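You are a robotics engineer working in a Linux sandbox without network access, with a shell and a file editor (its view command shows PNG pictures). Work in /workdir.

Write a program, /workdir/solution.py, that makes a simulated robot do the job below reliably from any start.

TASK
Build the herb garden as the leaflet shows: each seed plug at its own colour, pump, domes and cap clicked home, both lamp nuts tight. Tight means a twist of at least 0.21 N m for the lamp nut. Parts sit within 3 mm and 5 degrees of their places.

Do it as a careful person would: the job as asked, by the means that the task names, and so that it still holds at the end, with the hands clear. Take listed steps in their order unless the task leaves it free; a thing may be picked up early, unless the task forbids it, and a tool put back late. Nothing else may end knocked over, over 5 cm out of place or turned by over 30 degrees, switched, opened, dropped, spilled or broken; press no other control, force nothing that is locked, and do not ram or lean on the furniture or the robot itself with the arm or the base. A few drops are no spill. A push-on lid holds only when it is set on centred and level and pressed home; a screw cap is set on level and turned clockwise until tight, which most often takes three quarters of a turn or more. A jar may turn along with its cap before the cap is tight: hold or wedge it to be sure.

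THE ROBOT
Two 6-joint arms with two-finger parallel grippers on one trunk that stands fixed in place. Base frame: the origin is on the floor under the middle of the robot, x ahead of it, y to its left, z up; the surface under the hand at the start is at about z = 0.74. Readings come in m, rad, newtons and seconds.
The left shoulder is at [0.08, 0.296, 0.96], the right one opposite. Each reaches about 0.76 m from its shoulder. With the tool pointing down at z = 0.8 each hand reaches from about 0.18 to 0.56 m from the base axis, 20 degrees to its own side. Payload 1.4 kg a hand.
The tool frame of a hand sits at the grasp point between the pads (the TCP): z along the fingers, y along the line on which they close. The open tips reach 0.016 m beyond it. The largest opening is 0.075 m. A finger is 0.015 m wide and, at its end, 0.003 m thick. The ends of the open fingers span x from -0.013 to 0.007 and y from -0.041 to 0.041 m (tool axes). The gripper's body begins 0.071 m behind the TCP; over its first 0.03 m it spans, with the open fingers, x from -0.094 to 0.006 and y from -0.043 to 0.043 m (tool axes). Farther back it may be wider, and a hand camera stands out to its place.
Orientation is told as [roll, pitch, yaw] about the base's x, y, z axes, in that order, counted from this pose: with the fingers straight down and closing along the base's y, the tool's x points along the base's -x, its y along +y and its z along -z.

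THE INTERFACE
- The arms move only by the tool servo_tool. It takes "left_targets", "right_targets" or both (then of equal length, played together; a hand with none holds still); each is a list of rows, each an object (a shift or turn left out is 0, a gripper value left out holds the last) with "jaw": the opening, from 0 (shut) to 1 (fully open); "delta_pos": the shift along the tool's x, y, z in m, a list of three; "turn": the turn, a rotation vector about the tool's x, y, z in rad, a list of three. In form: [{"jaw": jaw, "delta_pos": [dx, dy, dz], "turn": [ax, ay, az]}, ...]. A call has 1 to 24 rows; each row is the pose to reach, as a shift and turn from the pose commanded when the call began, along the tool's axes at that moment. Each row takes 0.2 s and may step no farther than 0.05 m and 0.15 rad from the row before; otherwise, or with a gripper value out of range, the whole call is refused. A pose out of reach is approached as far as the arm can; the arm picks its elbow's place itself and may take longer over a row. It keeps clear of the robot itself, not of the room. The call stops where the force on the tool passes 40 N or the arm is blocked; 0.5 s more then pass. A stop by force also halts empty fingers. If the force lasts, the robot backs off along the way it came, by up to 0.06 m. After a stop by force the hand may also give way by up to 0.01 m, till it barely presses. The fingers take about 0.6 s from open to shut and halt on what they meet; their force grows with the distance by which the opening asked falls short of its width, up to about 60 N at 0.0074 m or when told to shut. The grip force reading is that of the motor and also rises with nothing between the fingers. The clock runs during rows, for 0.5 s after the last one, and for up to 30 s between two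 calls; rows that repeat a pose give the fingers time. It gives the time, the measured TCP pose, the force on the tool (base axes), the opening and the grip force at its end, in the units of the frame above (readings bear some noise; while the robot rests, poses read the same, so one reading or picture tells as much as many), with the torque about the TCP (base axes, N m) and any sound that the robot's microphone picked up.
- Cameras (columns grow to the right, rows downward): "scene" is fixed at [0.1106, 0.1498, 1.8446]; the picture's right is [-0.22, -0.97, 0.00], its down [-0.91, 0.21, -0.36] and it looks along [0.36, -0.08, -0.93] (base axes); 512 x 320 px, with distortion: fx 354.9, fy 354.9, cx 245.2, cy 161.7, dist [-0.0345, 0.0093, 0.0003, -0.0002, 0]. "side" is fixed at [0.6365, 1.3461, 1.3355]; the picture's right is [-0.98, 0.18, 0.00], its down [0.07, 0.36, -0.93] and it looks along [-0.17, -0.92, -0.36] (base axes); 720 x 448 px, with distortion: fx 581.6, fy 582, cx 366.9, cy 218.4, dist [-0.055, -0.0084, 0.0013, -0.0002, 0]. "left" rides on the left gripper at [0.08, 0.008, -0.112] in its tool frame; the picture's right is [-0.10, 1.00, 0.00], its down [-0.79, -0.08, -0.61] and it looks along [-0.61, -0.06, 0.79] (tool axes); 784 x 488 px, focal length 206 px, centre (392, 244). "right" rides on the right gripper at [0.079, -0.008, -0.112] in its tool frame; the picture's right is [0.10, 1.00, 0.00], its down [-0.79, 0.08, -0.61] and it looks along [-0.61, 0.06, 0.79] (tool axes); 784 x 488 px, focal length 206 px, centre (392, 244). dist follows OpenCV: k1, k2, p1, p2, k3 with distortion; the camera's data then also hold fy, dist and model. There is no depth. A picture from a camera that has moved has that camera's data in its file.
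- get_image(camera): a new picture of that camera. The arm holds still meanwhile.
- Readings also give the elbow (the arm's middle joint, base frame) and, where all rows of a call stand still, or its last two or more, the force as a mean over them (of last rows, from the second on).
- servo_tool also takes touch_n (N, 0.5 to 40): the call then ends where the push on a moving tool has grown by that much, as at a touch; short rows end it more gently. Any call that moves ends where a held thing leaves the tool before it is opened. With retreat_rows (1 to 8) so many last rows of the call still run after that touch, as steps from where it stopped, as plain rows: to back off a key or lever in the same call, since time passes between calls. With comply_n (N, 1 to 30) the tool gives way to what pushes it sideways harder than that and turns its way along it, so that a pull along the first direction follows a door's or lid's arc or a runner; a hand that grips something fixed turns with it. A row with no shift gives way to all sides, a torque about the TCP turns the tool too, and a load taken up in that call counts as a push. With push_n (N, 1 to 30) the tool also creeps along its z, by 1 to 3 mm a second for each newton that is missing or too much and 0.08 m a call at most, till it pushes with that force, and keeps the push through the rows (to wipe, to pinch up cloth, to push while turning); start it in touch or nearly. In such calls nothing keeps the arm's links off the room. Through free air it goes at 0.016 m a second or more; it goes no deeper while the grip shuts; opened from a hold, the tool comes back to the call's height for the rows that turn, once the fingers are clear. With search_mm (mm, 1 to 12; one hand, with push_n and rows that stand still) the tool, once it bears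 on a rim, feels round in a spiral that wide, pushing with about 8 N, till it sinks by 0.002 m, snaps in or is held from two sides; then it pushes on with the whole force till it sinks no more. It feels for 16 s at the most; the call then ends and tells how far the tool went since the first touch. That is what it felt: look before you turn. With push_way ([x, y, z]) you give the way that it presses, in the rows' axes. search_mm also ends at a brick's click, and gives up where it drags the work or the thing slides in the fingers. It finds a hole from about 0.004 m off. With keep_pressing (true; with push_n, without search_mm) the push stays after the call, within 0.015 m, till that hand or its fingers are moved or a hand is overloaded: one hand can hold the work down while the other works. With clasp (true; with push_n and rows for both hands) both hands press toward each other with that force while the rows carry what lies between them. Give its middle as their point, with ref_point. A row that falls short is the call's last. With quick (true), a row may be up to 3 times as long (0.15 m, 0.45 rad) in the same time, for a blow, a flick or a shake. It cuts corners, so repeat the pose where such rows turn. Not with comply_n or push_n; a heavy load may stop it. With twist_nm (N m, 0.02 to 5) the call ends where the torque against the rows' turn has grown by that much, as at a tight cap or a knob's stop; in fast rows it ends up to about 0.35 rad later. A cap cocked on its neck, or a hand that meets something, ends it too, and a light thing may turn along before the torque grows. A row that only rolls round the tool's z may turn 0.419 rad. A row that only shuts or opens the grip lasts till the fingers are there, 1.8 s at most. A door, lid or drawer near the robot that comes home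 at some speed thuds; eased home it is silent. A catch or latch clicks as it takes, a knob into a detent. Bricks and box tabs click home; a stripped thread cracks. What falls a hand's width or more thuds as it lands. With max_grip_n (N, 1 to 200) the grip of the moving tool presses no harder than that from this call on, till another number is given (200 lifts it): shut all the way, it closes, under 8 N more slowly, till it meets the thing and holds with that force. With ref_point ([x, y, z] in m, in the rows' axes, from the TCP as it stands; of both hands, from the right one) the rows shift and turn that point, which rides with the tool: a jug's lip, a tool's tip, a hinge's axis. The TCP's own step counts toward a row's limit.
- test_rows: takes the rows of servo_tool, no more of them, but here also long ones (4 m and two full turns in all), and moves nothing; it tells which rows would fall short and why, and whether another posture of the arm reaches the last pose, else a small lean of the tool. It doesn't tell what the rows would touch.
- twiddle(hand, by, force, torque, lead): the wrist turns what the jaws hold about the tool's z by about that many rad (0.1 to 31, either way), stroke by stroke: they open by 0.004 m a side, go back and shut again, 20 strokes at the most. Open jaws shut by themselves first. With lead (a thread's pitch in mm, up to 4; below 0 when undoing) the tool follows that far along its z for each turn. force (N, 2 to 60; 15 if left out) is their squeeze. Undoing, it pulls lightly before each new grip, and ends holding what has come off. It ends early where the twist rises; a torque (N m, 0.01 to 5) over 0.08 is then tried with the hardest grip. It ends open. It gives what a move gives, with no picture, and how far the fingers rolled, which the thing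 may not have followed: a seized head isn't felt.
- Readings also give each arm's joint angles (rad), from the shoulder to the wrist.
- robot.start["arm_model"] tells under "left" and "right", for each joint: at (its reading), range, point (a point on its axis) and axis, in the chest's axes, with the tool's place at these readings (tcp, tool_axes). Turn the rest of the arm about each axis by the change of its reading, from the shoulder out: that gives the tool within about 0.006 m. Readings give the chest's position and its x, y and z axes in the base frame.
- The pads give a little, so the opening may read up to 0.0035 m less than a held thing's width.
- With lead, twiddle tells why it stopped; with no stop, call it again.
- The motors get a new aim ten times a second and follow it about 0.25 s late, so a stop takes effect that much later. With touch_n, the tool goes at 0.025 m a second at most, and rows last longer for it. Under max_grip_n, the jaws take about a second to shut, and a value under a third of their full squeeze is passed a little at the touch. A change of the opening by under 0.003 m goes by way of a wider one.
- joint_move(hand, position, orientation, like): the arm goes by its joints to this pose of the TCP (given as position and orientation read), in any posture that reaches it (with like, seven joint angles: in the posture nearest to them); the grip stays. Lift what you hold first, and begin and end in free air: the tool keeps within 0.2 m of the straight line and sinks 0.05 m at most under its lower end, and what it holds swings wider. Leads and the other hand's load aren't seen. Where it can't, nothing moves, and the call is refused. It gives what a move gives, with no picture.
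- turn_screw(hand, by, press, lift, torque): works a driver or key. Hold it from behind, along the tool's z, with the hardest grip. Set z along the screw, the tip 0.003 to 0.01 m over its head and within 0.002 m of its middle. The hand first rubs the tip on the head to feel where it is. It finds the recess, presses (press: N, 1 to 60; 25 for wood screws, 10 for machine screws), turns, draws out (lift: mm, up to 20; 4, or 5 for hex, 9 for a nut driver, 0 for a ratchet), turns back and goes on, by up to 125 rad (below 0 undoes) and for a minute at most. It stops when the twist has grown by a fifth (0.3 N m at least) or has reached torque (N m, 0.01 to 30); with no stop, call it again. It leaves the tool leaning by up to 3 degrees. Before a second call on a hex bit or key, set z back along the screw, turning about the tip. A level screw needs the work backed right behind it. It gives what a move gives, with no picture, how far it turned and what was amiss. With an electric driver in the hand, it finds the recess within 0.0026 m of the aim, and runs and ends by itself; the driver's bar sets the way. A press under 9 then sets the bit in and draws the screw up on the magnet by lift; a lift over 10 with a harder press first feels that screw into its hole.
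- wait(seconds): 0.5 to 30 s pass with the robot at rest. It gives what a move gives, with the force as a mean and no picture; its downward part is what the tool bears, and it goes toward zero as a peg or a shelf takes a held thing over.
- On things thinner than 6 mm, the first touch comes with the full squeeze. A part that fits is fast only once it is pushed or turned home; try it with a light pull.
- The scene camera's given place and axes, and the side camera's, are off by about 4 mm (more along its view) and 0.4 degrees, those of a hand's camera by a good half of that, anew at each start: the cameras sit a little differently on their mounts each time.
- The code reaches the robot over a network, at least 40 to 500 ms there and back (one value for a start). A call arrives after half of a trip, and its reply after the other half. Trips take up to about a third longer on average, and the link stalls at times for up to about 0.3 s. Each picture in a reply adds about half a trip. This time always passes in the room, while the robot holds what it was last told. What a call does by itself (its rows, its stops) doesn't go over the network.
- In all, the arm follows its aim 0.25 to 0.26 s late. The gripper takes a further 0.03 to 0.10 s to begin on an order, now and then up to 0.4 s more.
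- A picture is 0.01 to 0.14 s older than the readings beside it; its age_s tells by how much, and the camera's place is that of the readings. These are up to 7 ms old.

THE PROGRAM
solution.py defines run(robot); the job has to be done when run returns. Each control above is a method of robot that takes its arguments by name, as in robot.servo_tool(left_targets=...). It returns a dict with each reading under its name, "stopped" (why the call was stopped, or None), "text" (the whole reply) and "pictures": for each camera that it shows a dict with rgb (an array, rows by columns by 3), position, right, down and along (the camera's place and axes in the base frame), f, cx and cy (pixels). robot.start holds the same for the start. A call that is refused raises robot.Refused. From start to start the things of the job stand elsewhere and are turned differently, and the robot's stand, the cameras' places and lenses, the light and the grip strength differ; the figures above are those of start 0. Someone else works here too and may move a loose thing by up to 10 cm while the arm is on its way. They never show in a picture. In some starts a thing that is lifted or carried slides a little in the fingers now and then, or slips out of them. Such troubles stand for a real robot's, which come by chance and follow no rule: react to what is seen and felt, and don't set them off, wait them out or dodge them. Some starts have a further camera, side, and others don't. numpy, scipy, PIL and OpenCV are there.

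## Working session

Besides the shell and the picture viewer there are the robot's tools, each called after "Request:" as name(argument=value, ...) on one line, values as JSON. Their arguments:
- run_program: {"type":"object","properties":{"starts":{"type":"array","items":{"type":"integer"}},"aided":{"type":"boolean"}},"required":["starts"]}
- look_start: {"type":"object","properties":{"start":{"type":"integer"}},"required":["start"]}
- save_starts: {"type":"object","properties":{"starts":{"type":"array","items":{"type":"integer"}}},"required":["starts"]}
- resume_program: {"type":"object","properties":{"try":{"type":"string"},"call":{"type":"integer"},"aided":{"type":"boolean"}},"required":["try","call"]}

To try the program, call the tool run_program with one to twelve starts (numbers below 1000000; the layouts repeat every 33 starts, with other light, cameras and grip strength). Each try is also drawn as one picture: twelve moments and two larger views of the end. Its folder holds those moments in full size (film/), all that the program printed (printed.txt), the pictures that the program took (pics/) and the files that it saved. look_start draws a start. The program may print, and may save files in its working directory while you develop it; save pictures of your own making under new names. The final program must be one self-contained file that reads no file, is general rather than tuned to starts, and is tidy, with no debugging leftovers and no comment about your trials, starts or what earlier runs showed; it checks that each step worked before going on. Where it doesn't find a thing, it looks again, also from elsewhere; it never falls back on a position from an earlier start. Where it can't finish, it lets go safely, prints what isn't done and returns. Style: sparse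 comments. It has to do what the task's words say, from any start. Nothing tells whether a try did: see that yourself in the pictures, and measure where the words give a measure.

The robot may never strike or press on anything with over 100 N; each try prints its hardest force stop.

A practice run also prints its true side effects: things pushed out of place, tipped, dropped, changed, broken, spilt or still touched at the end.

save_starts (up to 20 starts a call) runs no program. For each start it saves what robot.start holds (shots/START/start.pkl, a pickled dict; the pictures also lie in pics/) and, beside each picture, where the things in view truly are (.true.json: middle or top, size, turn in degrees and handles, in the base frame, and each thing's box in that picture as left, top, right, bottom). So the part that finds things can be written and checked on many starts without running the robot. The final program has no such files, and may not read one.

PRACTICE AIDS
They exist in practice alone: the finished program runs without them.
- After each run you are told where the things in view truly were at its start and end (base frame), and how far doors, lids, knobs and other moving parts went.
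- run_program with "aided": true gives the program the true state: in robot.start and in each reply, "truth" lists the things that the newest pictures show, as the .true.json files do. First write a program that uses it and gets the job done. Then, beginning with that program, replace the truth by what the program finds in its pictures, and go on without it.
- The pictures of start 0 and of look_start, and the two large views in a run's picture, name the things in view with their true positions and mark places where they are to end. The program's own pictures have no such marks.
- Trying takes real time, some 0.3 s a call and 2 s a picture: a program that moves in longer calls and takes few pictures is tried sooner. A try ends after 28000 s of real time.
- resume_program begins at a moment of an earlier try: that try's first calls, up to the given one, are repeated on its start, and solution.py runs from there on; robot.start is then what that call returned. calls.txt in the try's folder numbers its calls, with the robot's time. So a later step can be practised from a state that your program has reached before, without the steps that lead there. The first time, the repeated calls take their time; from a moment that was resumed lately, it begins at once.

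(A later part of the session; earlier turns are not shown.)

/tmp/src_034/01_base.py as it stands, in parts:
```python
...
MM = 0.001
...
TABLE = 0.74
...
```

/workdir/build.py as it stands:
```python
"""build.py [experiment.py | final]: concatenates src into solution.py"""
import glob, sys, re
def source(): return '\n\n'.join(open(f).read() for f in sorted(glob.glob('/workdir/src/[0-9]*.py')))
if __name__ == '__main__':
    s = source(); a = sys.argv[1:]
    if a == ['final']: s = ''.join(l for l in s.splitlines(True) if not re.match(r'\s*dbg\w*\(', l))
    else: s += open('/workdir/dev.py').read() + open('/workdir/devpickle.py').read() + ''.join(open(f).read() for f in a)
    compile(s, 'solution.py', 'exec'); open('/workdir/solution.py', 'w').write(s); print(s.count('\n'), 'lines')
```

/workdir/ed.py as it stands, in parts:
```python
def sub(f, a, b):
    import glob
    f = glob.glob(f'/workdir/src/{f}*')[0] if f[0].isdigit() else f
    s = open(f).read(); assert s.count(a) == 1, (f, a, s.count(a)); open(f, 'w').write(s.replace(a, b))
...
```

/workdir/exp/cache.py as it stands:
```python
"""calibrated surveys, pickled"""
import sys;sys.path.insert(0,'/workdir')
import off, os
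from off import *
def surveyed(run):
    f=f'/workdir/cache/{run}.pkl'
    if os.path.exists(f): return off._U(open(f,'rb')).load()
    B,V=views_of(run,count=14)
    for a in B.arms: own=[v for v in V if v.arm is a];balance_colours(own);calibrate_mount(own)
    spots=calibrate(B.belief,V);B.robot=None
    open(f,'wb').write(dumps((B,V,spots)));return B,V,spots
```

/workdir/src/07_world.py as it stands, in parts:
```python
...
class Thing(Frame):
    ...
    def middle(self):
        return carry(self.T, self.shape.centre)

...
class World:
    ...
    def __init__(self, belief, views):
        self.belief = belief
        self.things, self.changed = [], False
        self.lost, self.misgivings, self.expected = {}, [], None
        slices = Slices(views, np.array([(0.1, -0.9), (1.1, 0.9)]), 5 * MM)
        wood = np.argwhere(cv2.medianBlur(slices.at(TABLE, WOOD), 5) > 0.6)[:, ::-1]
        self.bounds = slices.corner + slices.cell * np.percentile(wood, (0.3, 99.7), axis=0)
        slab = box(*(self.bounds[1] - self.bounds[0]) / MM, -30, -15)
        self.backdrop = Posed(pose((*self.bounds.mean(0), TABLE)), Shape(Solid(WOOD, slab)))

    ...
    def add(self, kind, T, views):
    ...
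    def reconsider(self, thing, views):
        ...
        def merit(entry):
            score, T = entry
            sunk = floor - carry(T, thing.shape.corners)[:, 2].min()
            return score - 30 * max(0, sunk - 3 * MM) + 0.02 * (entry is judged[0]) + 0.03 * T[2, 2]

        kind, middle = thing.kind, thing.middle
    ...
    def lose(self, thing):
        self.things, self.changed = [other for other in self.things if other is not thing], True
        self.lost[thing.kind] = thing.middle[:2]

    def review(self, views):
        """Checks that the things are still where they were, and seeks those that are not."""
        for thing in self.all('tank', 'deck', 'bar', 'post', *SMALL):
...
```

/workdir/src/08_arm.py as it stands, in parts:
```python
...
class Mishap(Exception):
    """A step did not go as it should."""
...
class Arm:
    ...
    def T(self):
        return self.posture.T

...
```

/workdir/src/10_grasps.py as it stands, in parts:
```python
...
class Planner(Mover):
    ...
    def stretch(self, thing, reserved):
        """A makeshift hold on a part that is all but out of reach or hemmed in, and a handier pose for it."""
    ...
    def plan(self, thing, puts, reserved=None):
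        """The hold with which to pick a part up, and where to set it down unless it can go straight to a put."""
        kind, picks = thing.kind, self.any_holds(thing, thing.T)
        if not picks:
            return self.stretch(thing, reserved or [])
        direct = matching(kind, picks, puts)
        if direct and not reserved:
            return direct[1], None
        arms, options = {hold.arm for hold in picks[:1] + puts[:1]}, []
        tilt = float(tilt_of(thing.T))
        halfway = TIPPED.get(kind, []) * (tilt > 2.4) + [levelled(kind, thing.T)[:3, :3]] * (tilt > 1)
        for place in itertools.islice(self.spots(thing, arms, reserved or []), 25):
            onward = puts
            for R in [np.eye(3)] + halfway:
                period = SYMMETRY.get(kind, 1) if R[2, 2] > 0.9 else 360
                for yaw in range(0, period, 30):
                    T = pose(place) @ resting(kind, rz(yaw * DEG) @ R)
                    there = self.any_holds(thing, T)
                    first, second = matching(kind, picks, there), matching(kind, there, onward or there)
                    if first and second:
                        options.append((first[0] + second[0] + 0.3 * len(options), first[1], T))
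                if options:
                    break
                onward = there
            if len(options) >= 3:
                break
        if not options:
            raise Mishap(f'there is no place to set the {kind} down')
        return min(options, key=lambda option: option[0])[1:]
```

```bash
cd /workdir && cat src/11_hands.py
```

```text
# ---------------------------------------------------------------- picking and placing

Aim = namedtuple('Aim', 'point mark turn')
# A rim on which a part can catch: its height over the seat, the play there, how far is past it and how far to push (mm).
Gate = namedtuple('Gate', 'height play bite depth', defaults=[2.5, 7.5])
HOPS = np.array([(0, 0), (0, 0), (1, 0), (-1, 0), (0, 1), (0, -1), (2, 0), (-2, 0), (0, 0), (1, 1), (-1, -1),
                 (1, -1), (-1, 1), (3, 0), (-3, 0)])
CLEAR = 7 * MM
CLICK = 16
NEARLY = (9 * MM, 14 * DEG)
# The deck's way in: row, the low corner's offsets (mm), tilt along and across (degrees), push along, across and down (N).
NESTING = np.array([(0, 7, 3, 3, 2.5, 5, 0, 0, 0), (3, 0, 3, 3, 2.5, 5, 2, 0, 0), (5, 0, 3, 3, 2.5, 5, 2, 0, 0),
                    (9, 0, 3, 2.5, 0, 5, 2, 0, 0), (10, 0, 3, 2.5, 0, 5, 2, 0, 0), (12, 0, 0, 2.5, 0, 5, 0, 2, 0),
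                    (14, 0, 0, 2, 0, 5, 0, 2, 0), (19, 0, 0, 0, 0, 0, 0, 2, 0), (20, 0, 0, 0, 0, 0, 0, 1.5, 4),
                    (22, 0, 0, 0, 0, 0, 0, 0, 4), (23, 0, 0, 0, 0, 0, 0, 0, 0)])


class Seat(Frame):
    """Where a part ends, what it passes on its way in, how far the hand may lean and how hard it pushes."""

    def __init__(self, anchor, kind, place, gates, lean, force=0):
        self.parent, self.local = anchor, pose(np.array(place) * MM)
        self.kind, self.gates, self.force = kind, gates, force
        self.overhead = gates[0].height * MM + 0.02
        self.leans = [angle for angle in LEANS + STEEP_LEANS if abs(angle) <= lean]

    def bears(self, thing, above=3.2 * MM, tilt=7 * DEG):
        off = inv(self.T) @ thing.T
        x, y, z = carry(off, thing.shape.centre) - thing.shape.centre
        turned = thing.kind in SYMMETRY and abs(wrap(yaw_of(off), SYMMETRY[thing.kind] * DEG)) > tilt
        dbg('  in seat', np.array([x, y, z]) / MM, off[:2, 2] / DEG)
        return np.hypot(x, y) < 3.2 * MM and z < above and tilt_of(off) < tilt * min(1, 0.05 / thing.shape.radius) and not turned

    def take(self, thing):
        """Ties a part to the seat, with the little play that it has there."""
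        off = inv(self.T) @ thing.T
        shift = np.clip(off[:3, 3], -0.6 * MM, 0.6 * MM) * (1, 1, 0)
        thing.parent, thing.local = self.parent, self.local @ pose(shift, rz(yaw_of(off)))
        sway = 1 if thing.kind == 'post' else 0.2
        thing.forget(thing.shape.millimetre * (0.4, 0.4, 0.15, sway, sway, 0.4))


class Handler(Planner):
    """Picks parts up, sets them down and fits them."""

    def confirm(self, arm, *things):
        for thing, match in zip(things, self.look(arm, *things)):
            if thing.denied(match):
                raise Mishap(f'the {thing.kind} is not where it should be')

    def approach(self, goals, level=1.5 * MM, upright=1.8 * MM, step=0.012):
        self.glide(goals, step)
        self.correct(goals, level, upright)

    def correct(self, goals, level, upright):
        """Nudges hands till they are near enough to their poses."""
        bias = dict.fromkeys(goals, 0)
        for attempt in range(5):
            misses = {arm: T[:3, 3] - arm.T[:3, 3] for arm, T in goals.items()}
            dbg('  approach', *[m / MM for m in misses.values()])
            far = [arm for arm, miss in misses.items() if abs(miss[2]) > upright or norm(miss) > 0.009]
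            near = [arm for arm, miss in misses.items() if norm(miss[:2]) > level]
            if attempt and min(miss[2] for miss in misses.values()) < -6 * MM:
                return
            if far:
                bias.update({arm: np.clip(bias[arm] + 0.5 * misses[arm][2], -0.005, 0.005) for arm in far})
                self.follow({arm: [arm.solve(raised(goals[arm], bias[arm] + rise)) for rise in (0.009, 0.01, 0.004, 0)]
                             for arm in far})
            elif near:
                self.trim({arm: goals[arm] for arm in near}, {arm: arm.T[:3, 3] for arm in near}, False)
            else:
                return

    def opening(self, thing, hold):
        """The opening that keeps the fingers midway between a part and its neighbours."""
        q, things, spare = hold.arm.solve(thing.T @ hold.G), self.obstacles(thing), SPARE
        while spare < 0.025 and clearance(arm_balls(hold.arm, q, hold.width + 2 * spare), things, 0) > MM:
            spare += 3 * MM
        return min(hold.width + spare, OPEN)

    def grasp(self, thing, *holds):
        """Closes one hand or both on a part."""
        def goals(rise):
            return {hold.arm: raised(thing.T @ hold.G, rise) for hold in holds}

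        world, rise, width = self.world, hover_height(thing.kind), holds[0].width
        arms, opening = list(goals(0)), min(self.opening(thing, hold) for hold in holds)
        self.go({arm: arm.solve(T) for arm, T in goals(rise).items()}, opening)
        thing.loosen(doubt((0.5, 0.5, 0), 0), np.eye(4))
        for arm in arms:
            match, = self.look(arm, thing)
            if thing.denied(match, 0.66 if thing.kind in SMALL and world.trust(thing.kind, thing.T) == 1 else SEEN):
                world.distrust(thing, max(0.5, match.support / 0.7))
                raise Mishap(f'the {thing.kind} is not where it was seen')
        things = self.obstacles(thing) if len(holds) == 1 else []
        if any(self.rate(arm, [T], width + SPARE - MM, 0, things, 0.002)[0] == np.inf for arm, T in goals(0.5 * MM).items()):
            raise Surprise(f'the {thing.kind} cannot be gripped as planned')
        leeway = np.clip((opening - width) / 2 - 4.5 * MM, 2.5 * MM, 4.5 * MM)
        self.correct(goals(rise), leeway, 6 * MM)
        self.approach(goals(0), *(3 * MM, 3 * MM, 0.006) * (len(holds) > 1))
        self.shut(arms, GRIPS[thing.kind].force)
        dbg('gripped', thing.kind, [(arm.width - width) / MM for arm in arms], 'spare %.0f' % ((opening - width) / MM))
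        if any(abs(arm.width - width + MM) > 4 * MM for arm in arms):
            self.jaws(arms, opening)
            world.distrust(thing, 0.9)
            raise Mishap(f'the fingers did not close on the {thing.kind}')

    def sunken(self, thing):
        """How far a part stands below the top of what is close around it."""
        balls = shape_balls(thing.T, thing.shape)
        tops = [carry(other.T, other.shape.corners)[:, 2].max() for other in self.obstacles(thing)
                if other.kind != 'leaflet' and clearance(balls, [other], 0) < 2 * MM]
        return max(tops + [TABLE]) - balls[:, 2].min()

    def pick(self, thing, hold):
        arm = hold.arm
        dbg('pick', thing.kind, arm.side, 'lean', hold.lean, 'cost %.1f' % hold.cost, thing.T[:3, 3])
        self.grasp(thing, hold)
        slid = difference(inv(thing.T) @ arm.T, hold.G) * (1, 0, 1, 0, 1, 0)
        thing.parent, thing.local, arm.held = arm, small(slid) @ inv(hold.G), thing
        thing.forget(0)
        thing.loosen(doubt((0.9, 0.4, 0.9), (0.7, 0.9, 1)), arm.T)
        self.rise([arm], max(0.03, self.sunken(thing) + 0.012))
        self.unsettle(arm)
        self.confirm(arm, thing)
        dbg('  in hand', difference(hold.G, inv(thing.local)) / doubt(1, 1))

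    def unsettle(self, arm):
        """Allows for a held part having shifted between the pads; a post can slide till they close on its stud."""
        thing = arm.held
        if not arm.laden:
            raise Mishap(f'the {thing.kind} has slipped out of the fingers')
        slid = SHOULDER + 7 * MM - carry(inv(thing.local), PAD)[2]
        if thing.kind == 'post' and arm.width < 0.01 and slid > 5 * MM:
            thing.local = thing.local @ pose(-slid * EZ)
            thing.loosen(doubt((2, 2, 4), 2))
        thing.loosen(doubt((0.8, 0.1, 0.8), (0.2, 0.8, 0.2)), arm.T)

    def release(self, arm):
        thing, arm.held = arm.held, None
        thing.attach(None)
        thing.loosen(doubt(1.5, 1.5 * min(1, 0.04 / thing.shape.radius)))
        self.jaws([arm], arm.width + SPARE)
        self.rise([arm], hover_height(thing.kind))

    def landed_early(self, arm, height):
        """Pictures hardly show that a post has slid lengthwise in the grip; where it lands does."""
        if arm.held.kind == 'post':
            arm.held.local = inv(arm.T) @ raised(arm.held.T, -height)
            arm.held.loosen(doubt((1, 1, 1.5), 0))
        raise Mishap(f'the {arm.held.kind} met something on its way down')

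    def lower(self, arm, T, gap, *tolerances):
        """Brings a held part down to a gap over the pose in which it touches."""
        self.approach({arm: raised(T, gap) @ inv(arm.held.local)}, *tolerances)
        height = (arm.held.T - T)[2, 3]
        if height > gap + 5.5 * MM:
            self.landed_early(arm, height)

    def best_spin(self, arm, T, rise):
        """Of the turns that leave a held part alike, the one that suits the arm best at this pose."""
        thing = arm.held
        spins = [pose(R=rz(angle * DEG)) for angle in range(0, 360, SYMMETRY.get(thing.kind, 10))]
        poses = [T @ spin @ inv(thing.local) for spin in spins]
        costs = self.rate(arm, poses, arm.width + SPARE - 3 * MM, rise - 5 * MM, self.obstacles(thing), 0.004)
        costs += [20 * abs(hand_pose[2, 1]) for hand_pose in poses]
        if costs.min() == np.inf:
            raise Mishap(f'the {thing.kind} cannot be brought there in this grip')
        return spins[costs.argmin()]

    def watch(self, arm, post):
        """Brings a hand's camera to see from the side how the post hangs in the other hand."""
        x, y, _ = post.parent.T[:3, 1] * -np.sign(post.parent.T[1, 1] * arm.sign)
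        camera = pose(-0.3 * EX, rz(23 * DEG * arm.sign) @ ry(-45 * DEG) @ DOWN) @ pose(-arm.camera.local[:3, 3])
        for turn in (34, 27, 40, 15, 0, -15, -30, -45):
            T = pose((*post.T[:2, 3], TABLE + 0.23), rz(np.arctan2(y, x) + turn * DEG * arm.sign)) @ camera
            if self.rate(arm, [T], 0.01, 0, self.obstacles(), 0.04)[0] < np.inf:
                dbg('  watch', turn)
                return self.follow({arm: self.route(arm, arm.solve(T), 0)}, 0.01)

    def regard(self, arm, *things):
        """Looks at things and at a held part; at a post also with the other hand."""
        self.confirm(arm, *things, arm.held)
        if arm.held.kind == 'post':
            self.unsettle(arm)
            self.look(self.other(arm), *things, arm.held)

    def convey(self, arm, T, *things):
        """Carries a held part to a pose and looks how it has borne the way."""
        self.go({arm: arm.solve(T @ inv(arm.held.local))})
        if arm.held.kind == 'post':
            self.watch(self.other(arm), arm.held)
        self.unsettle(arm)
        self.regard(arm, *things)

    def set_down(self, arm, T):
        thing = arm.held
        T = T @ self.best_spin(arm, raised(T, 3 * MM), 0.03)
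        dbg('set down', thing.kind, T[:3, 3])
        self.convey(arm, raised(T, 0.025))
        self.lower(arm, T, 0, 6 * MM, 1.8 * MM)
        if thing.kind == 'post':
            self.regard(arm)
            dbg('  standing', difference(T, thing.T) / doubt(1, 1))
            if tilt_of(inv(T) @ thing.T) > 3 * DEG > tilt_of(T):
                raise Mishap('the post would not stand')
        self.release(arm)
        self.confirm(arm, thing)
        self.world.ground(thing, carry(T, thing.shape.corners)[:, 2].min())

    def line_up(self, sight, play, hop=(0, 0)):
        """Puts held points where lowering the shoulders alone will bring them to their marks."""
        seen = tight = play < 1.2 * MM
        pushes = dict.fromkeys(self.arms, 0)
        for attempt in range(30):
            aims, goals, worst = sight(seen), {}, 0
            away = next(unit((aim.mark - arm.camera.T[:3, 3]) * (1, 1, 0)) for arm, aim in aims.items())
            for arm, (point, mark, turn) in aims.items():
                sinking = arm.levers(point)[:3, 1]
                miss = mark - point - sinking * (mark - point)[2] / sinking[2]
                miss += 1.3 * play * (hop[0] * away + hop[1] * cross(EZ, away))
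                pushes[arm] = miss + 0.5 * pushes[arm] * (miss * pushes[arm] > 0) * (len(aims) > 1)
                goals[arm] = pose(point + pushes[arm], rz(turn)) @ pose(-point) @ arm.T
                worst = max(worst, norm(miss) + abs(turn) * arm.held.shape.high[0])
                dbg('  line up', 'seen' * seen, miss[:2] / MM, 'turn %.2f tilt' % (turn / DEG), arm.held.T[2, :2] / DEG, 'height %.1f' % ((point - mark)[2] / MM))
            near = bool(worst < play * (1 + 0.05 * attempt * len(aims) ** 2))
            if self.clicked or near and (seen or not tight):
                return aims
            seen = near
            if not near and min((point - mark)[2] for point, mark, _ in aims.values()) < 2 * MM:
                self.dip(aims, -CLEAR)
            elif not near and len(goals) > 1:
                self.glide(goals)
            elif not near:
                turning = any(abs(aim.turn) * arm.held.shape.high[0] > play / 4 for arm, aim in aims.items())
                self.trim(goals, {arm: aim.point for arm, aim in aims.items()}, turning)
        raise Mishap('a part cannot be lined up with its place')

    def dip(self, aims, depth):
        """Moves the shoulders till the held points should be this far under their marks. Tells how far they are."""
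        ways, points = {}, {arm: carry(inv(arm.T), aim.point) for arm, aim in aims.items()}
        for arm, (point, mark, _) in aims.items():
            step = np.eye(6)[1] * (mark[2] - depth - point[2]) / arm.levers(point)[2, 1]
            ways[arm] = list(np.linspace(arm.q, arm.q + step, 4)[1:])
        self.follow(ways)
        return min(aim.mark[2] - carry(arm.T, points[arm])[2] for arm, aim in aims.items())

    def enter(self, sight, gate):
        """Lowers a held part past a rim; when it lands on the rim, lifts it and tries anew close by."""
        for hop in HOPS:
            aims = self.line_up(sight, gate.play * MM, hop)
            for depth in (7.5, gate.depth):
                sunk = self.dip(sight(False), depth * MM)
                dbg('  sunk %.1f' % (sunk / MM))
                if self.clicked or sunk > gate.bite * MM:
                    return
            if sunk < -4 * MM:
                self.landed_early(next(iter(aims)), -sunk)
            self.dip(sight(False), -CLEAR)
            for arm in aims:
                self.unsettle(arm)
            sight(gate.play >= 1.2)
        raise Mishap('a part does not go into its place')

    def thread(self, arm, seat):
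        """Brings a held part over its seat and down past the rims there. Returns its turn on the seat."""
        def sight(anew, height):
            if anew and thing.kind == 'dome':
                self.glance(arm, thing, seat.parent)  # What shows through a dome would mislead.
            elif anew:
                self.regard(arm, seat.parent)
            turn = wrap(yaw_of(seat.T @ spin) - yaw_of(thing.T)) * (thing.kind in SYMMETRY)
            return {arm: Aim(thing.T[:3, 3], carry(seat.T, EZ * height), turn)}

        thing = arm.held
        spin = self.best_spin(arm, raised(seat.T, 3 * MM), seat.overhead)
        self.convey(arm, raised(seat.T @ spin, seat.overhead), seat.parent)
        for gate in seat.gates:
            self.lower(arm, raised(seat.T @ spin, gate.height * MM), CLEAR, 9 * MM, 4 * MM, 0.006)
            self.enter(functools.partial(sight, height=gate.height * MM), gate)
        return spin

    def nest(self, arm, seat):
        """Lays the deck in with one corner first, and lets it down while it leans on the tank's end, then on its side."""
        def tilted(x, y, height, along, across):
            R = ry(toward[0] * along * DEG) @ rx(-toward[1] * across * DEG)
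            return seat.T @ corner @ pose((EZ - toward) * (x, y, height) * MM, R) @ inv(deck.local @ corner)

        deck, toward = arm.held, np.array([arm.sign * np.sign(seat.T[1, 0]), -np.sign(seat.T[0, 1]), 0])
        corner = pose(toward * deck.shape.high)
        self.go({arm: arm.solve(tilted(7, 3, 30, 2.5, 5))})
        for height in (16, 3):
            self.unsettle(arm)
            self.confirm(arm, seat.parent, deck)
            self.approach({arm: tilted(7, 3, height, 2.5, 5)}, 2.5 * MM, 2 * MM, 0.005)
            dbg('  corner', (inv(seat.T @ corner) @ deck.T @ corner)[:3, 3] * (toward + EZ) / MM, deck.T[2, :2] / DEG)
        rows = np.array([np.interp(np.arange(1, 25), NESTING[:, 0], column) for column in NESTING.T[1:]]).T
        way = [arm.solve(tilted(*row[:5])) for row in rows]
        pushes = rows[:, 5:] * (toward - EZ) @ seat.T[:3, :3].T
        self.play({arm: [aim + arm.pushing(q, push, seat.T[:3, 3]) - q for q, aim, push in zip(way, arm.lead(way), pushes)]})
        dbg('  nested', difference(seat.T, deck.T) / doubt(1, 1))
        seat.parent.loosen(doubt((2, 2, 0), (0, 0, 0.5)))
        self.unsettle(arm)
        self.confirm(arm, seat.parent, deck)
        dbg('  in seat', difference(seat.T, deck.T) / doubt(1, 1))
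        if carry(inv(seat.T) @ deck.T, deck.shape.solids[0].body.corners)[:, 2].max() > 0.01:
            raise Mishap('the deck lies on the rim of the tank')

    def press(self, arm, T, point, forces):
        """Goes straight to a pose and pushes down there through a point, harder each time till it clicks."""
        for force in forces:
            way = arm.line(T, 0.004)
            pushes = [arm.pushing(way[-1], -force * share * EZ, point) for share in (0.25, 0.5, 0.75, 1, 1, 1, 1, 0.6, 0.2)]
            self.play({arm: arm.lead(way) + pushes + way[-1:]})
            dbg('  pressed', force, difference(T, arm.T) / doubt(1, 1), self.clicked)
            if self.clicked:
                break
        self.world.the('tank').loosen(doubt((0.7, 0.7, 0), (0, 0, 0.2)))

    def tamp(self, arm, thing, seat):
        """Presses a part that has not clicked yet home with the fingertips."""
        self.confirm(arm, seat.parent, thing)
        T = pose(seat.T[:3, 3], rz(yaw_of(thing.T)))
        holds = self.holds(thing, T, (10, 20), [arm], rise=0.04)
        if holds and seat.bears(thing, *NEARLY):
            top = max(solid.body.corners[:, 2].max() for solid in thing.shape.solids if solid.body.corners[:, 0].max() > 0.01)
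            T = raised(T @ holds[0].G, top - GRIPS[thing.kind].tips * MM)
            self.approach({arm: raised(T, 0.016)}, 1.5 * MM, 3 * MM)
            self.jaws([arm], 0.016)
            self.press(arm, T, seat.T[:3, 3], (CLICK, 24, 32))
            self.rise([arm], 0.02)
        if not self.clicked:
            self.world.distrust(thing, 0.9)
            raise Mishap(f'the {thing.kind} did not click home')

    def insert(self, arm, seat):
        """Brings a held part all the way into its seat and lets go of it."""
        thing, spin = arm.held, np.eye(4)
        if thing.kind == 'deck':
            self.nest(arm, seat)
        else:
            spin = self.thread(arm, seat)
            T = seat.T @ spin @ inv(thing.local)
            if seat.force:
                self.press(arm, T, seat.T[:3, 3], [seat.force] + [24] * (seat.force == CLICK))
            else:
                self.glide({arm: raised(T, MM)}, 0.004)
        dbg('  down', (thing.T - seat.T)[:3, 3] / MM)
        if seat.force and not self.clicked and not seat.bears(thing, (1.5 if seat.force == CLICK else 3.2) * MM):
            raise Mishap(f'the {thing.kind} does not go all the way down')
        self.release(arm)
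        thing.parent, thing.local = seat.parent, seat.local @ spin
        thing.forget(0.7 * thing.shape.millimetre)
        thing.attach(None)

    def secure(self, arm, thing, seat):
        """Checks a part that lies in its seat, and presses it home if it still has to click."""
        if seat.force != CLICK:
            self.confirm(arm, seat.parent, thing)
            if not seat.bears(thing):
                raise Mishap(f'the {thing.kind} does not sit in its place')
        elif not self.clicked:
            self.tamp(arm, thing, seat)
        seat.take(thing)
```

```bash
cd /workdir; for d in runs/0{34,35,40,41,43,44,45}_*; do grep -H -A4 "not where it was seen" $d/dbg.txt | grep -E "MISHAP|found|gone" | cut -c6-150 | sed 's/.dbg.txt//' | head -4; done; cat exp/fake.py; cat dry.sh; cat exp/layouts.txt
```

```text
034_start264:[40 83s] MISHAP tank within reach the pump is not where it was seen
034_start264-[64 117s] gone pump
034_start264-[64 117s] found pump [0.43  0.202 0.74 ] 0.57 0
034_start264:[147 279s] MISHAP pump the pump is not where it was seen
034_start271:[77 132s] MISHAP tank within reach the nut is not where it was seen
034_start271-[101 163s] gone nut
034_start271-[101 163s] found nut [0.434 0.052 0.74 ] 0.67 0
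034_start279:[107 197s] MISHAP pump the pump is not where it was seen
034_start279-[131 229s] gone pump
034_start279-[131 229s] found pump [0.567 0.347 0.74 ] 0.69 0
034_start285:[52 89s] MISHAP tank within reach the nut is not where it was seen
034_start285-[76 120s] gone nut
034_start285-[76 120s] found nut [0.433 0.036 0.74 ] 0.72 0
034_start289:[26 59s] MISHAP tank within reach the pump is not where it was seen
034_start289-[50 93s] gone pump
034_start289-[50 93s] found pump [ 0.416 -0.042  0.74 ] 0.66 0
035_start299:[51 88s] MISHAP tank within reach the cap is not where it was seen
035_start299-[75 121s] gone cap
035_start299-[75 121s] found cap [ 0.355 -0.03   0.74 ] 0.73 1
035_start310:[41 80s] MISHAP tank within reach the dill is not where it was seen
035_start310-[65 113s] gone dill
035_start310-[65 113s] found dill [ 0.601 -0.22   0.741] 0.17 0
035_start313:[152 278s] MISHAP thyme basket the basket is not where it was seen
035_start313-[176 315s] gone basket
035_start313-[176 315s] found basket [0.734 0.223 0.74 ] 0.65 0
040_start340:[178 294s] MISHAP dill basket the basket is not where it was seen
040_start340-[202 324s] gone basket
040_start340-[202 324s] found basket [0.399 0.437 0.741] 0.54 0
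041_start264:[154 289s] MISHAP pump the pump is not where it was seen
041_start264-[178 322s] gone pump
041_start264-[178 322s] found pump [0.412 0.361 0.746] 0.24 0
041_start264:[252 501s] MISHAP pump the pump is not where it was seen
041_start267:[228 459s] MISHAP pump the pump is not where it was seen
041_start267-[252 494s] gone pump
041_start267-[252 494s] found pump [0.475 0.301 0.744] 0.30 0
041_start267:[383 777s] MISHAP pump the pump is not where it was seen
041_start273:[260 486s] MISHAP pump the pump is not where it was seen
041_start273-[284 521s] gone pump
041_start273:[431 828s] MISHAP pump the pump is not where it was seen
041_start279:[250 480s] MISHAP pump the pump is not where it was seen
041_start279-[274 512s] gone pump
041_start279-[274 512s] found pump [0.504 0.464 0.762] 0.19 90
041_start281:[142 287s] MISHAP deck the deck is not where it was seen
041_start281-[166 327s] gone deck
044_start264:[158 290s] MISHAP pump the pump is not where it was seen
044_start264-[182 323s] gone pump
044_start264-[182 323s] found pump [0.472 0.362 0.739] 0.25 0
044_start273:[229 428s] MISHAP pump the pump is not where it was seen
044_start273-[253 461s] gone pump
044_start273-[253 461s] found pump [0.397 0.364 0.757] 0.30 90
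044_start289:[26 57s] MISHAP tank within reach the pump is not where it was seen
044_start289-[50 91s] gone pump
044_start289-[50 91s] found pump [0.497 0.113 0.74 ] 0.63 0
045_start351:[67 121s] MISHAP tank within reach the nut is not where it was seen
045_start351-[91 155s] gone nut
045_start351-[91 155s] found nut [0.457 0.044 0.74 ] 0.69 0
045_start357:[100 173s] MISHAP tank within reach the nut is not where it was seen
045_start357-[124 206s] gone nut
045_start357-[124 206s] found nut [ 0.378 -0.199  0.74 ] 0.76 0
045_start358:[387 647s] MISHAP dill dome the dome is not where it was seen
045_start358-[411 679s] gone dome
045_start358-[411 679s] found dome [ 0.34  -0.253  0.74 ] 0.85 0
045_start361:[68 144s] MISHAP tank within reach the nut is not where it was seen
045_start361-[93 186s] gone nut
045_start361-[93 186s] found nut [ 0.425 -0.101  0.74 ] 0.72 0
045_start391:[26 53s] MISHAP tank within reach the pump is not where it was seen
045_start391-[50 84s] gone pump
045_start391-[50 84s] found pump [0.482 0.243 0.739] 0.63 1
"""dry run of the plans with a perfect robot and no pictures"""
import sys;sys.path[:0]=['/workdir','/workdir/exp']
import off
from off import *
from cache import surveyed
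class Fake(Gardener):
    t=0
    def play(s,ways,width=None,**o):
        s.t+=0.9+0.2*max(map(len,ways.values()))
        for a,w in ways.items():
            a.q=a.aim=w[-1];a.posture=Posture(a.model,a.q,np.zeros(6),a.posture)
            if width is not None: a.width=width or s.want;a.squeeze=60
        return True
    def press(s,*a): super().press(*a);s.clicked=True
    def gap_under(s,a,n): return 0
    def stroke(s,n,g): off.dbg('swing',[len(x) for x in g.values()]);s.want=0.03;return dict.fromkeys(super().stroke(n,g),1)
    def grasp(s,t,*h): s.want=h[0].width;super().grasp(t,*h)
    def look(s,arm,*things): s.t+=0.5;return [Match(t.T,1,100) for t in things]
    def survey(s): pass
    def resurvey(s,*a): s.world.changed=False;off.dbg('swing','RESURVEY')
    def picture(s,a): pass
    def glance(s,*a): pass
    def let_go(s): raise
Arm.lead=lambda s,w:list(w);Arm.friction=lambda s,q,w:w*1e-9;Arm.pushing=lambda s,q,f,p:q
def fake(run):
    f=f'/workdir/cache/w{run}.pkl'
    if run>'027' and os.path.exists(f'/workdir/runs/{run}/state_survey.pkl'): G=load_state(run,'survey')
    else:
        if not os.path.exists(f):
            G,V,spots=surveyed(run);G.world=World(G.belief,V);G.world.survey(V,spots);open(f,'wb').write(dumps(G))
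        G=off._U(open(f,'rb')).load()
    G.__class__=Fake;G.done={};G.world.changed=False;G.clicked=False
    G.world.lost,G.world.misgivings,G.world.expected={},[],None
    for a in G.arms: a.drag=np.array([a.FRICTION]*2);a.adrift=False
    return G
if os.environ.get('MODE')=='A':
    _st=list(leaflet());_k=[s.name for s in _st].index('post 1');off.leaflet=lambda:_st[:3]+_st[_k:]
    _sp=Planner.spots;Planner.spots=lambda s,t,*a:(p for p in _sp(s,t,*a) if t.kind=='deck' or p[2]<TABLE+0.01)
if __name__=='__main__':
  v='-v' in sys.argv
  for run in [a for a in sys.argv[1:] if a!='-v']:
    log=[];off.dbg=lambda *a:(log.append(a),v and print(*a));off.fit=fit;G=fake(run);t0=time.process_time();off.fit=lambda v,T,*a:Match(raised(T,0.005),1)
    try: G.build()
    except Mishap as e:
        import traceback;print('MISHAP',e,[f'{f.name}:{f.lineno}' for f in traceback.extract_tb(e.__traceback__)][1:])
    print(run,'sim %.0f cpu %.0f'%(G.t,time.process_time()-t0),*[l[1][:2] for l in log if l[0]=='tank goal'],' '.join({'pick':lambda:f'{l[1]}:{l[2][0]}{l[4]}','set down':lambda:'v','swing':lambda:f's{l[1]}','end holds':lambda:str(l[1]),'tight route':lambda:'T%.0f'%(l[1]*1000)}.get(l[0])() for l in log if l[0] in('swing','end holds','pick','set down','tight route')))
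#!/bin/bash
cat ${1:-exp/layouts.txt} | xargs -P2 -n2 timeout 400 python exp/fake.py 2>&1 | sed -E 's/basket/bk/g; s/basil|thyme|dill|chive/pl/g; s/dome/do/g; s/0[0-9][0-9]_start//; s/ T-?[0-5]\b//g' > /tmp/fake.txt
grep -A1 -E "MISHAP|Error" /tmp/fake.txt | cut -c1-300
awk '/ sim /{n=0;t="";for(i=1;i<=NF;i++){if($i=="v")n++;if($i~/^T/)t=t" "$(i-1)$i;if($i~/:[lr](4[48]|5[258]|6[02])$/)t=t" "$i};printf "%s c%s v%d%s; ",$1,$5,n,t}' /tmp/fake.txt
012_start10
012_start4
013_start0
013_start1
013_start21
013_start3
013_start8
022_start35
022_start71
022_start72
024_start106
024_start108
024_start110
024_start111
024_start112
024_start113
024_start114
024_start115
024_start116
024_start117
024_start118
024_start119
025_start121
025_start122
025_start123
025_start124
025_start125
025_start126
025_start127
025_start128
025_start129
025_start130
025_start131
026_start178
```

```bash
cd /workdir && for d in runs/0{34,35,40,45}_*; do echo $d $(awk '/SAVED lamp bar/{f=1} f&&/set down nut/{print}' $d/dbg.txt | cut -c1-70); done | grep nut; grep -h MISHAP runs/045_start{352,353,354,355,356,358,359,360,361,391}/dbg.txt
```

```text
runs/045_start361 [638 1200s] set down nut [ 0.27 -0.085 0.74 ]
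[422 716s] MISHAP in hand the dome is not where it should be
[423 717s] MISHAP dill dome the dome is not where it should be
[601 1011s] MISHAP in hand the post met something on its way down
[156 314s] MISHAP in hand the pump does not go all the way down
[187 292s] MISHAP deck the deck has slipped out of the fingers
[387 647s] MISHAP dill dome the dome is not where it was seen
[730 1157s] MISHAP in hand the nut met something on its way down
[572 882s] MISHAP in hand the nut has not caught its thread
[68 144s] MISHAP tank within reach the nut is not where it was seen
[171 338s] MISHAP in hand the pump does not go all the way down
[26 53s] MISHAP tank within reach the pump is not where it was seen
[279 453s] MISHAP in hand a move was stopped
[280 453s] MISHAP basil plug a move was stopped
```

```bash
cd /workdir && cat > t_.py <<'E'
from ed import *
sub('07',"self.lost, self.misgivings, self.expected = {}, [], None","self.lost, self.fallen, self.misgivings, self.expected = {}, set(), [], None")
sub('07',"""        self.lost[thing.kind] = thing.middle[:2]
""","""        self.lost[thing.kind] = thing.middle[:2]
        if thing.middle[2] > TABLE + 0.035:
            self.fallen.add(thing.kind)
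""")
sub('07',"""            return score - 30 * max(0, sunk - 3 * MM) + 0.02 * (entry is judged[0]) + 0.03 * T[2, 2]
""","""            upright = (0.03 if kind in self.fallen else 0.12) * T[2, 2]
            return score - 30 * max(0, sunk - 3 * MM) + 0.02 * (entry is judged[0]) + upright
""")
sub('10',"""        if not options:
            raise Mishap(f'there is no place to set the {kind} down')
        return min(options, key=lambda option: option[0])[1:]""","""        if options:
            return min(options, key=lambda option: option[0])[1:]
        if reserved and puts:
            return self.plan(thing, [], reserved)
        return self.stretch(thing, reserved or [])""")
E
python t_.py && python build.py && sed -i 's/G.world.lost,G.world.misgivings,G.world.expected={},\[\],None/G.world.lost,G.world.fallen,G.world.misgivings,G.world.expected={},set(),[],None/' exp/fake.py && cat off.py && cat src/09_motion.py
```

```text
2762 lines
"""offline helpers: loads src, replays logs"""
import glob, pickle, sys, time
for _f in sorted(glob.glob('/workdir/src/[0-9]*.py')): exec(compile(open(_f).read(), _f, 'exec'))
np.set_printoptions(precision=4, suppress=True, linewidth=170)
from mont import mont
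def dbg(*a): print(*a)
def readlog(run):
    f = open(f'/workdir/runs/{run}/log.pkl', 'rb'); L = []
    while True:
        try: L.append(pickle.load(f))
        except EOFError: return L
class Replay:
    class Refused(Exception): pass
    def __init__(s, run):
        s.L = readlog(run); s.start = s.L[0][2]; s.n = 0; s.run = run
        k = [i for i, e in enumerate(s.L) if e[0] == 'get_image']
        fs = sorted(glob.glob(f'/workdir/runs/{run}/pics/*.png'), key=lambda f: int(f.split('/')[-1].split('_')[0]))
        s.files = dict(zip(k, fs[-len(k):]))
    def __getattr__(s, name):
        def call(**kw):
            s.n += 1; nm, k, r = s.L[s.n]; assert nm == name, (s.n, nm, name)
            for v in r['pictures'].values(): v['rgb'] = cv2.imread(s.files[s.n])[..., ::-1]
            return r
        return call
def views_of(run, cls=None, count=999):
    """body and the views of a run, following the logged commands"""
    R = Replay(run); B = (cls or Body)(R); V = []
    while R.n + 1 < len(R.L) and len(V) < count:
        name, kw, r = R.L[R.n + 1]
        if name == 'get_image':
            if kw['camera'] in SIDES: V.append(B.picture(getattr(B, kw['camera']))); V[-1].others = {a: (a.posture, a.width) for a in B.arms}; V[-1].n = R.n
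            else: R.n += 1
            continue
        R.n += 1
        for a in B.arms:
            rows = kw.get(a.side + '_targets')
            if r['stopped']: a.aim = a.angles(r)
            elif rows: a.aim = inverse(forward(a.aim) @ small(np.r_[rows[-1]['delta_pos'], rows[-1]['turn']]))
            a.read(r)
    return B, V
def ortho(v, F, w, h, s=0.0002, grid=0.01, gamma=0.6):
    """picture on the xy plane of pose F (x right, y down)"""
    a, b = np.meshgrid(np.arange(-w / 2, w / 2, s), np.arange(-h / 2, h / 2, s))
    im = cv2.remap(v.rgb[..., ::-1], v.pixels(carry(inv(v.T) @ F, np.dstack([a, b, 0 * a]))).astype(np.float32), None, cv2.INTER_CUBIC)
    im = (255 * (im / 255.) ** gamma).astype(np.uint8)
    for x in np.arange(-30, 31) * grid:
        for y in np.arange(-30, 31) * grid: cv2.circle(im, (int((x + w / 2) / s), int((y + h / 2) / s)), 3 if x == y == 0 else 1, (0, 0, 255), -1)
    return im
def overlay(v, items, scale=3, crop=None, fingers=False, gamma=0.75, pad=12):
    """items: list of Posed; draws the visible edge samples; crop: index of the item to crop round"""
    scene = list(items) + v.robot(); pts = []
    for k, p in enumerate(scene[:len(items) + 2 * fingers]):
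        o = Outline(v, p.T, p.shape, scene[:k] + scene[k + 1:])
        if len(o.samples):
            st, pl = o.peaks(p.T, 3); pts += list(zip(o.project(p.T)[1], (st * np.exp(-(pl / 1.2) ** 2 / 2)).max(1), o.weight))
    x0, y0, x1, y1 = 0, 0, 784, 488
    if isinstance(crop, int):
        p = items[crop]; uv = v.pixels(carry(inv(v.T) @ p.T, np.vstack([s.body.corners for s in p.shape.solids])))
        c = (uv.min(0) + uv.max(0)) / 2; r = min(np.ptp(uv, axis=0).max() / 2 + pad, 300); x0, y0, x1, y1 = *(c - r), *(c + r); scale = scale / (2 * r) if scale > 50 else scale
    elif crop: x0, y0, x1, y1 = crop
    M = np.array([[-scale, 0, x1 * scale], [0, -scale, y1 * scale]], float)
    im = cv2.warpAffine(v.rgb[..., ::-1], M, (int((x1 - x0) * scale), int((y1 - y0) * scale)), flags=cv2.INTER_CUBIC); im = (255 * (im / 255.) ** gamma).astype(np.uint8)
    for uv, s, w in pts:
        cv2.circle(im, tuple((16 * (M @ [*uv, 1])).astype(int).tolist()), 20 if w > 0.5 else 12, (0, 255, 0) if s > 0.4 else (0, 0, 255), -1, cv2.LINE_AA, 4)
    return im
def old_views(runs):
    D = [pickle.load(open(f'/workdir/runs/{r}/log.pkl', 'rb')) for r in runs]
    class F:
        start = D[0]['start']
        def get_image(s, camera): return s.start
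    B = Body(F()); V = []
    for d in D:
        for e in d['log']:
            if e['k'] == 'pic' and e['cam'] == e['side']:
                a = getattr(B, e['side']); a.aim = e['cu']; u = e['u']; s = a.sign; n = a.side
                a.read({n + '_joint angles': [-s * u[0], u[1], 0, u[2], u[3], s * u[4] + np.pi / 2, s * u[5]], n + '_position': e['p'], n + '_width': e['w'], n + '_contact_force': 0, n + '_wrist_torque': [0, 0, 0]})
                V.append(View(a, e['pic']))
    return B, V
def true_things(layout):
    from tr import truth
    out = []
    for t in sorted(truth(layout % 33), key=lambda t: -t['size'][0]):
        w = t['name'].split(); out.append((w[0] if w[-1] == 'plug' else w[-1], pose((*t['centre'][:2], t['foot_top_z'][0]), rz(t['yaw'] * DEG)), t))
    return out
def dbg2(*a): pass
exec(open('/workdir/devpickle.py').read())
dbg_mark = dbg_tour = dbg_reply = dbg_trim = dbg_view = dbg_save = dbg2
def dbg_route(slack, n):
    if slack < 0 or n > 25: dbg("tight route", slack, n)
# ---------------------------------------------------------------- moving and looking

HOME = (0.45, 0.0, 1.35, 1.45, 0, 0)
SURVEY = [(0.0, 0.12, 1.27, 1.48, 0.0, 0.0), (0.68, 0.47, 1.07, 1.46, -0.28, -0.9), (0.4, 0.7, 0.72, 1.36, -0.12, -0.9),
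          (-0.15, 0.7, 0.72, 1.36, -0.22, 0.41), (-0.71, 0.72, 0.73, 1.21, 0.25, -0.4),
          (-0.61, 0.41, 1.23, 1.4, 0.1, 0.9), (0.06, 0.16, 1.54, 1.06, 0.0, 0.0)]
VARIANTS = [(0, 0, 0, 0, 0, 0), (0.12, -0.1, 0.12, -0.1, 0, 0.4), (0.22, 0.04, -0.06, -0.15, 0, -0.4)]
ROOMY = 0.03


def clearance(balls, things, floor=TABLE):
    """The least gap between each set of balls and the things or the table."""
    points, radii = balls[..., :3].reshape(-1, 3), balls[..., 3].ravel()
    bottoms = points[:, 2] - radii
    gaps = np.minimum(bottoms - floor, ROOMY)
    for thing in things:
        T, shape = thing.T, thing.shape
        corners = carry(T, shape.corners)
        low, high = corners.min(0), corners.max(0)
        near = np.flatnonzero(bottoms < high[2] + ROOMY)
        for k in (1, 0):
            near = near[np.abs(points[near, k] - (low[k] + high[k]) / 2) < (high[k] - low[k]) / 2 + radii[near] + ROOMY]
        if len(near):
            gaps[near] = np.minimum(gaps[near], shape.distance(carry(inv(T), points[near])) - radii[near])
    return gaps.reshape(balls.shape[:-1]).min(-1)


def arm_balls(arm, q, width):
    T, points, _ = linkage(q + arm.model.offset.value)
    balls = hand_balls(round(width, 3))
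    centres = np.vstack([carry(T, balls[:, :3]), np.linspace(points[3], points[2], 7)])
    return np.c_[carry(arm.model.base.T, centres), np.r_[balls[:, 3], 0.05, [0.04] * 6]]


def shape_balls(T, shape):
    return np.c_[carry(T, shape.points), np.zeros(len(shape.points))]


class Mover(Body):
    """Moves the arms clear of the things and keeps track of these."""

    world = None

    def tour(self, variant=0):
        """Pictures from all over the table; each variant looks from somewhere else."""
        views, twist = [], np.array(VARIANTS[variant])
        low_posts = sum(post.T[2, 3] < TABLE + 0.015 for post in self.world.all('post')) if self.world else 2
        height = 0.07 * (low_posts < 2)
        for stops in zip(SURVEY, SURVEY[:1] + SURVEY[-2:0:-1] + SURVEY[-1:]):
            goals = {arm: lifted(arm.mirrored(q + twist), height) for arm, q in zip(self.arms, stops)}
            self.follow({arm: sweep(arm.q, q) for arm, q in goals.items()})
            views.extend(self.picture(arm) for arm in self.arms)
        return views

    def survey(self):
        """Calibrates the arms and finds the things."""
        views = self.tour()
        for arm in self.arms:
            own = [view for view in views if view.arm is arm]
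            balance_colours(own)
            calibrate_mount(own)
        spots = calibrate(self.belief, views)
        self.world = World(self.belief, views)
        self.world.survey(views, spots)
        if any(map(self.world.missing, KINDS)):
            self.world.survey(views + self.tour(1), spots)

    def resurvey(self, *wanted):
        """Finds out what has moved, and looks from elsewhere too while a wanted thing is missing."""
        self.withdraw(self.arms)
        views = []
        for variant in range(len(VARIANTS)):
            del views[:-2 * len(SURVEY)]
            views += self.tour(variant)
            self.world.review(views)
            dbg_tour(self, views)
            if not any(map(self.world.missing, wanted)):
                break

    def obstacles(self, *without):
        return [thing for thing in self.world.things if thing not in without] if self.world else []

    def gaps(self, arm, way, width):
        balls = np.array([arm_balls(arm, q, width) for q in way])
        if arm.held:
            load = [shape_balls(arm.predict(q) @ arm.held.local, arm.held.shape) for q in way]
            balls = np.concatenate([balls, load], axis=1)
        travel = np.r_[0, np.cumsum(norm(np.diff(balls[..., :3], axis=0), axis=2).mean(1))]
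        trunk = [min(5 * arm.trunk_gap(q) + 0.02, ROOMY) for q in way]
        return np.minimum(clearance(balls, self.obstacles(arm.held)), trunk), travel

    def route(self, arm, goal, width):
        """The lowest way to a posture that keeps clear of everything."""
        def escapes(q):
            for inward, rise in itertools.product((0, 0.05, 0.1), (0, 0.04, 0.09, 0.15, 0.22)):
                yield rise + 8 * inward, [q] + [lifted(q, 0.01, inward)] * (inward > 0) + [lifted(q, rise, inward)] * (rise > 0)

        tried = []
        for (_, out), (_, back) in sorted(itertools.product(escapes(arm.q), escapes(goal)), key=lambda p: p[0][0] + p[1][0]):
            way = sweep(*out, *back[::-1])
            fine = [arm.q] + [q for a, b in zip([arm.q] + way, way) for q in ((a + b) / 2, b)]
            gaps, travel = self.gaps(arm, fine, max(width, arm.width))
            needed = np.minimum(gaps[0] + 0.15 * travel, gaps[-1] + 0.15 * (travel[-1] - travel)) - MM
            tried.append(((gaps - np.minimum(needed, 0.025)).min(), gaps.min() - min(gaps[0], gaps[-1], 0.008), way))
            slack, _, way = max(tried, key=lambda entry: entry[0])
            if slack >= -0.004 * (len(tried) // 25):
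                dbg_route(slack, len(tried))
                return way
            if len(tried) == 74:
                break
        slack, loss, way = max(tried, key=lambda entry: entry[0] + entry[1])
        dbg_route(slack, 99)
        if loss < -4 * MM:
            raise Mishap('there is no free way for the arm')
        return way

    def follow(self, ways, width=None, **options):
        aims = {arm: arm.lead(way) for arm, way in ways.items()}
        rest = max(settling([arm.q] + way) for arm, way in ways.items())
        if not self.play({arm: way + way[-1:] * rest for arm, way in aims.items()}, width, **options):
            raise Mishap('a move was stopped')

    def withdraw(self, arms):
        ways = {arm: self.route(arm, arm.mirrored(HOME), 0) for arm in arms
                if np.abs(arm.q - arm.mirrored(HOME)).max() > 0.1}
        if ways:
            self.follow(ways)

    def go(self, goals, width=None):
        """Moves arms to postures; an arm with no goal gets out of the way first."""
        self.withdraw([arm for arm in self.arms if arm not in goals])
        self.follow({arm: self.route(arm, q, width or 0) for arm, q in goals.items()}, width)

    def glide(self, goals, step=0.012, **options):
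        """Moves hands straight to poses."""
        self.follow({arm: arm.line(T, step) for arm, T in goals.items()}, **options)

    def rise(self, arms, height):
        """Lifts hands straight up, or as nearly so as they can."""
        ways = {}
        for arm in arms:
            try:
                ways[arm] = arm.line(raised(arm.T, height))
            except Mishap:
                ways[arm] = [lifted(arm.q, share * height) for share in (0.25, 0.5, 0.75, 1)]
        self.follow(ways)

    def jaws(self, arms, width):
        """Sets the opening of grippers on slack arms."""
        self.play({arm: [arm.q] * 2 for arm in arms}, width)

    def shut(self, arms, force):
        """Closes grippers on slack arms till they squeeze; the lighter the squeeze, the longer that takes."""
        ways = {arm: [arm.q] * (2 + int(100 / force)) for arm in arms}
        for _ in range(4):
            self.play(ways, 0, max_grip_n=force)
            if min(arm.squeeze for arm in arms) > 0.5 * force:
                break

    def trim(self, goals, points, turning):
        """Takes out small level errors at a point of each hand with the wrist, which sticks least."""
        rows, ways = {}, {}
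        for arm, T in goals.items():
            now, point, count = arm.T, carry(inv(arm.T), points[arm]), 2 + turning
            miss = np.r_[(carry(T, point) - carry(now, point))[:2], rotvec(T[:3, :3] @ now[:3, :3].T)[2]]
            step = np.zeros(6)
            step[3:3 + count] = np.linalg.solve(levers(arm.posture.angles, point)[[0, 1, 5][:count], 3:3 + count],
                                                miss[:count])
            way = ways[arm] = np.sign(step) * (np.abs(step) > 0.0015)
            slack, friction = arm.q + np.clip(arm.aim - arm.q, -0.002, 0.002) * (way == 0), arm.friction(arm.q, way)
            run_up, aim = slack - friction - 0.012 * way, slack + step + friction
            rows[arm] = [run_up, run_up, aim - 0.01 * way, aim, aim]
            dbg_trim(arm, step)
        if not self.play(rows):
            raise Mishap('a move was stopped')
        for arm, way in ways.items():
            arm.learn(way)

    def glance(self, arm, *without):
        """Takes a picture and corrects the belief by the nearest things in it."""
        view, world = self.picture(arm), self.world
        eye = view.T[:3, 3]
        marks = [t for t in self.obstacles(*without) if t.kind != 'leaflet' and view.shows(t.T, t.shape)]
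        for mark in sorted(marks, key=lambda t: norm(t.middle - eye) - t.shape.radius)[:4]:
            match = world.observe(view, mark)
            dbg_mark(mark, match)
            world.changed |= mark.kind in SMALL and not mark.parent and match.amount > 30 and 0 < match.support < 0.3
        return view

    def look(self, arm, *things):
        """Tells how well each thing shows in a new picture."""
        view = self.glance(arm, *things)
        matches = [self.world.track(view, thing) for thing in things]
        dbg_view(self, view, things, matches)
        return matches
```

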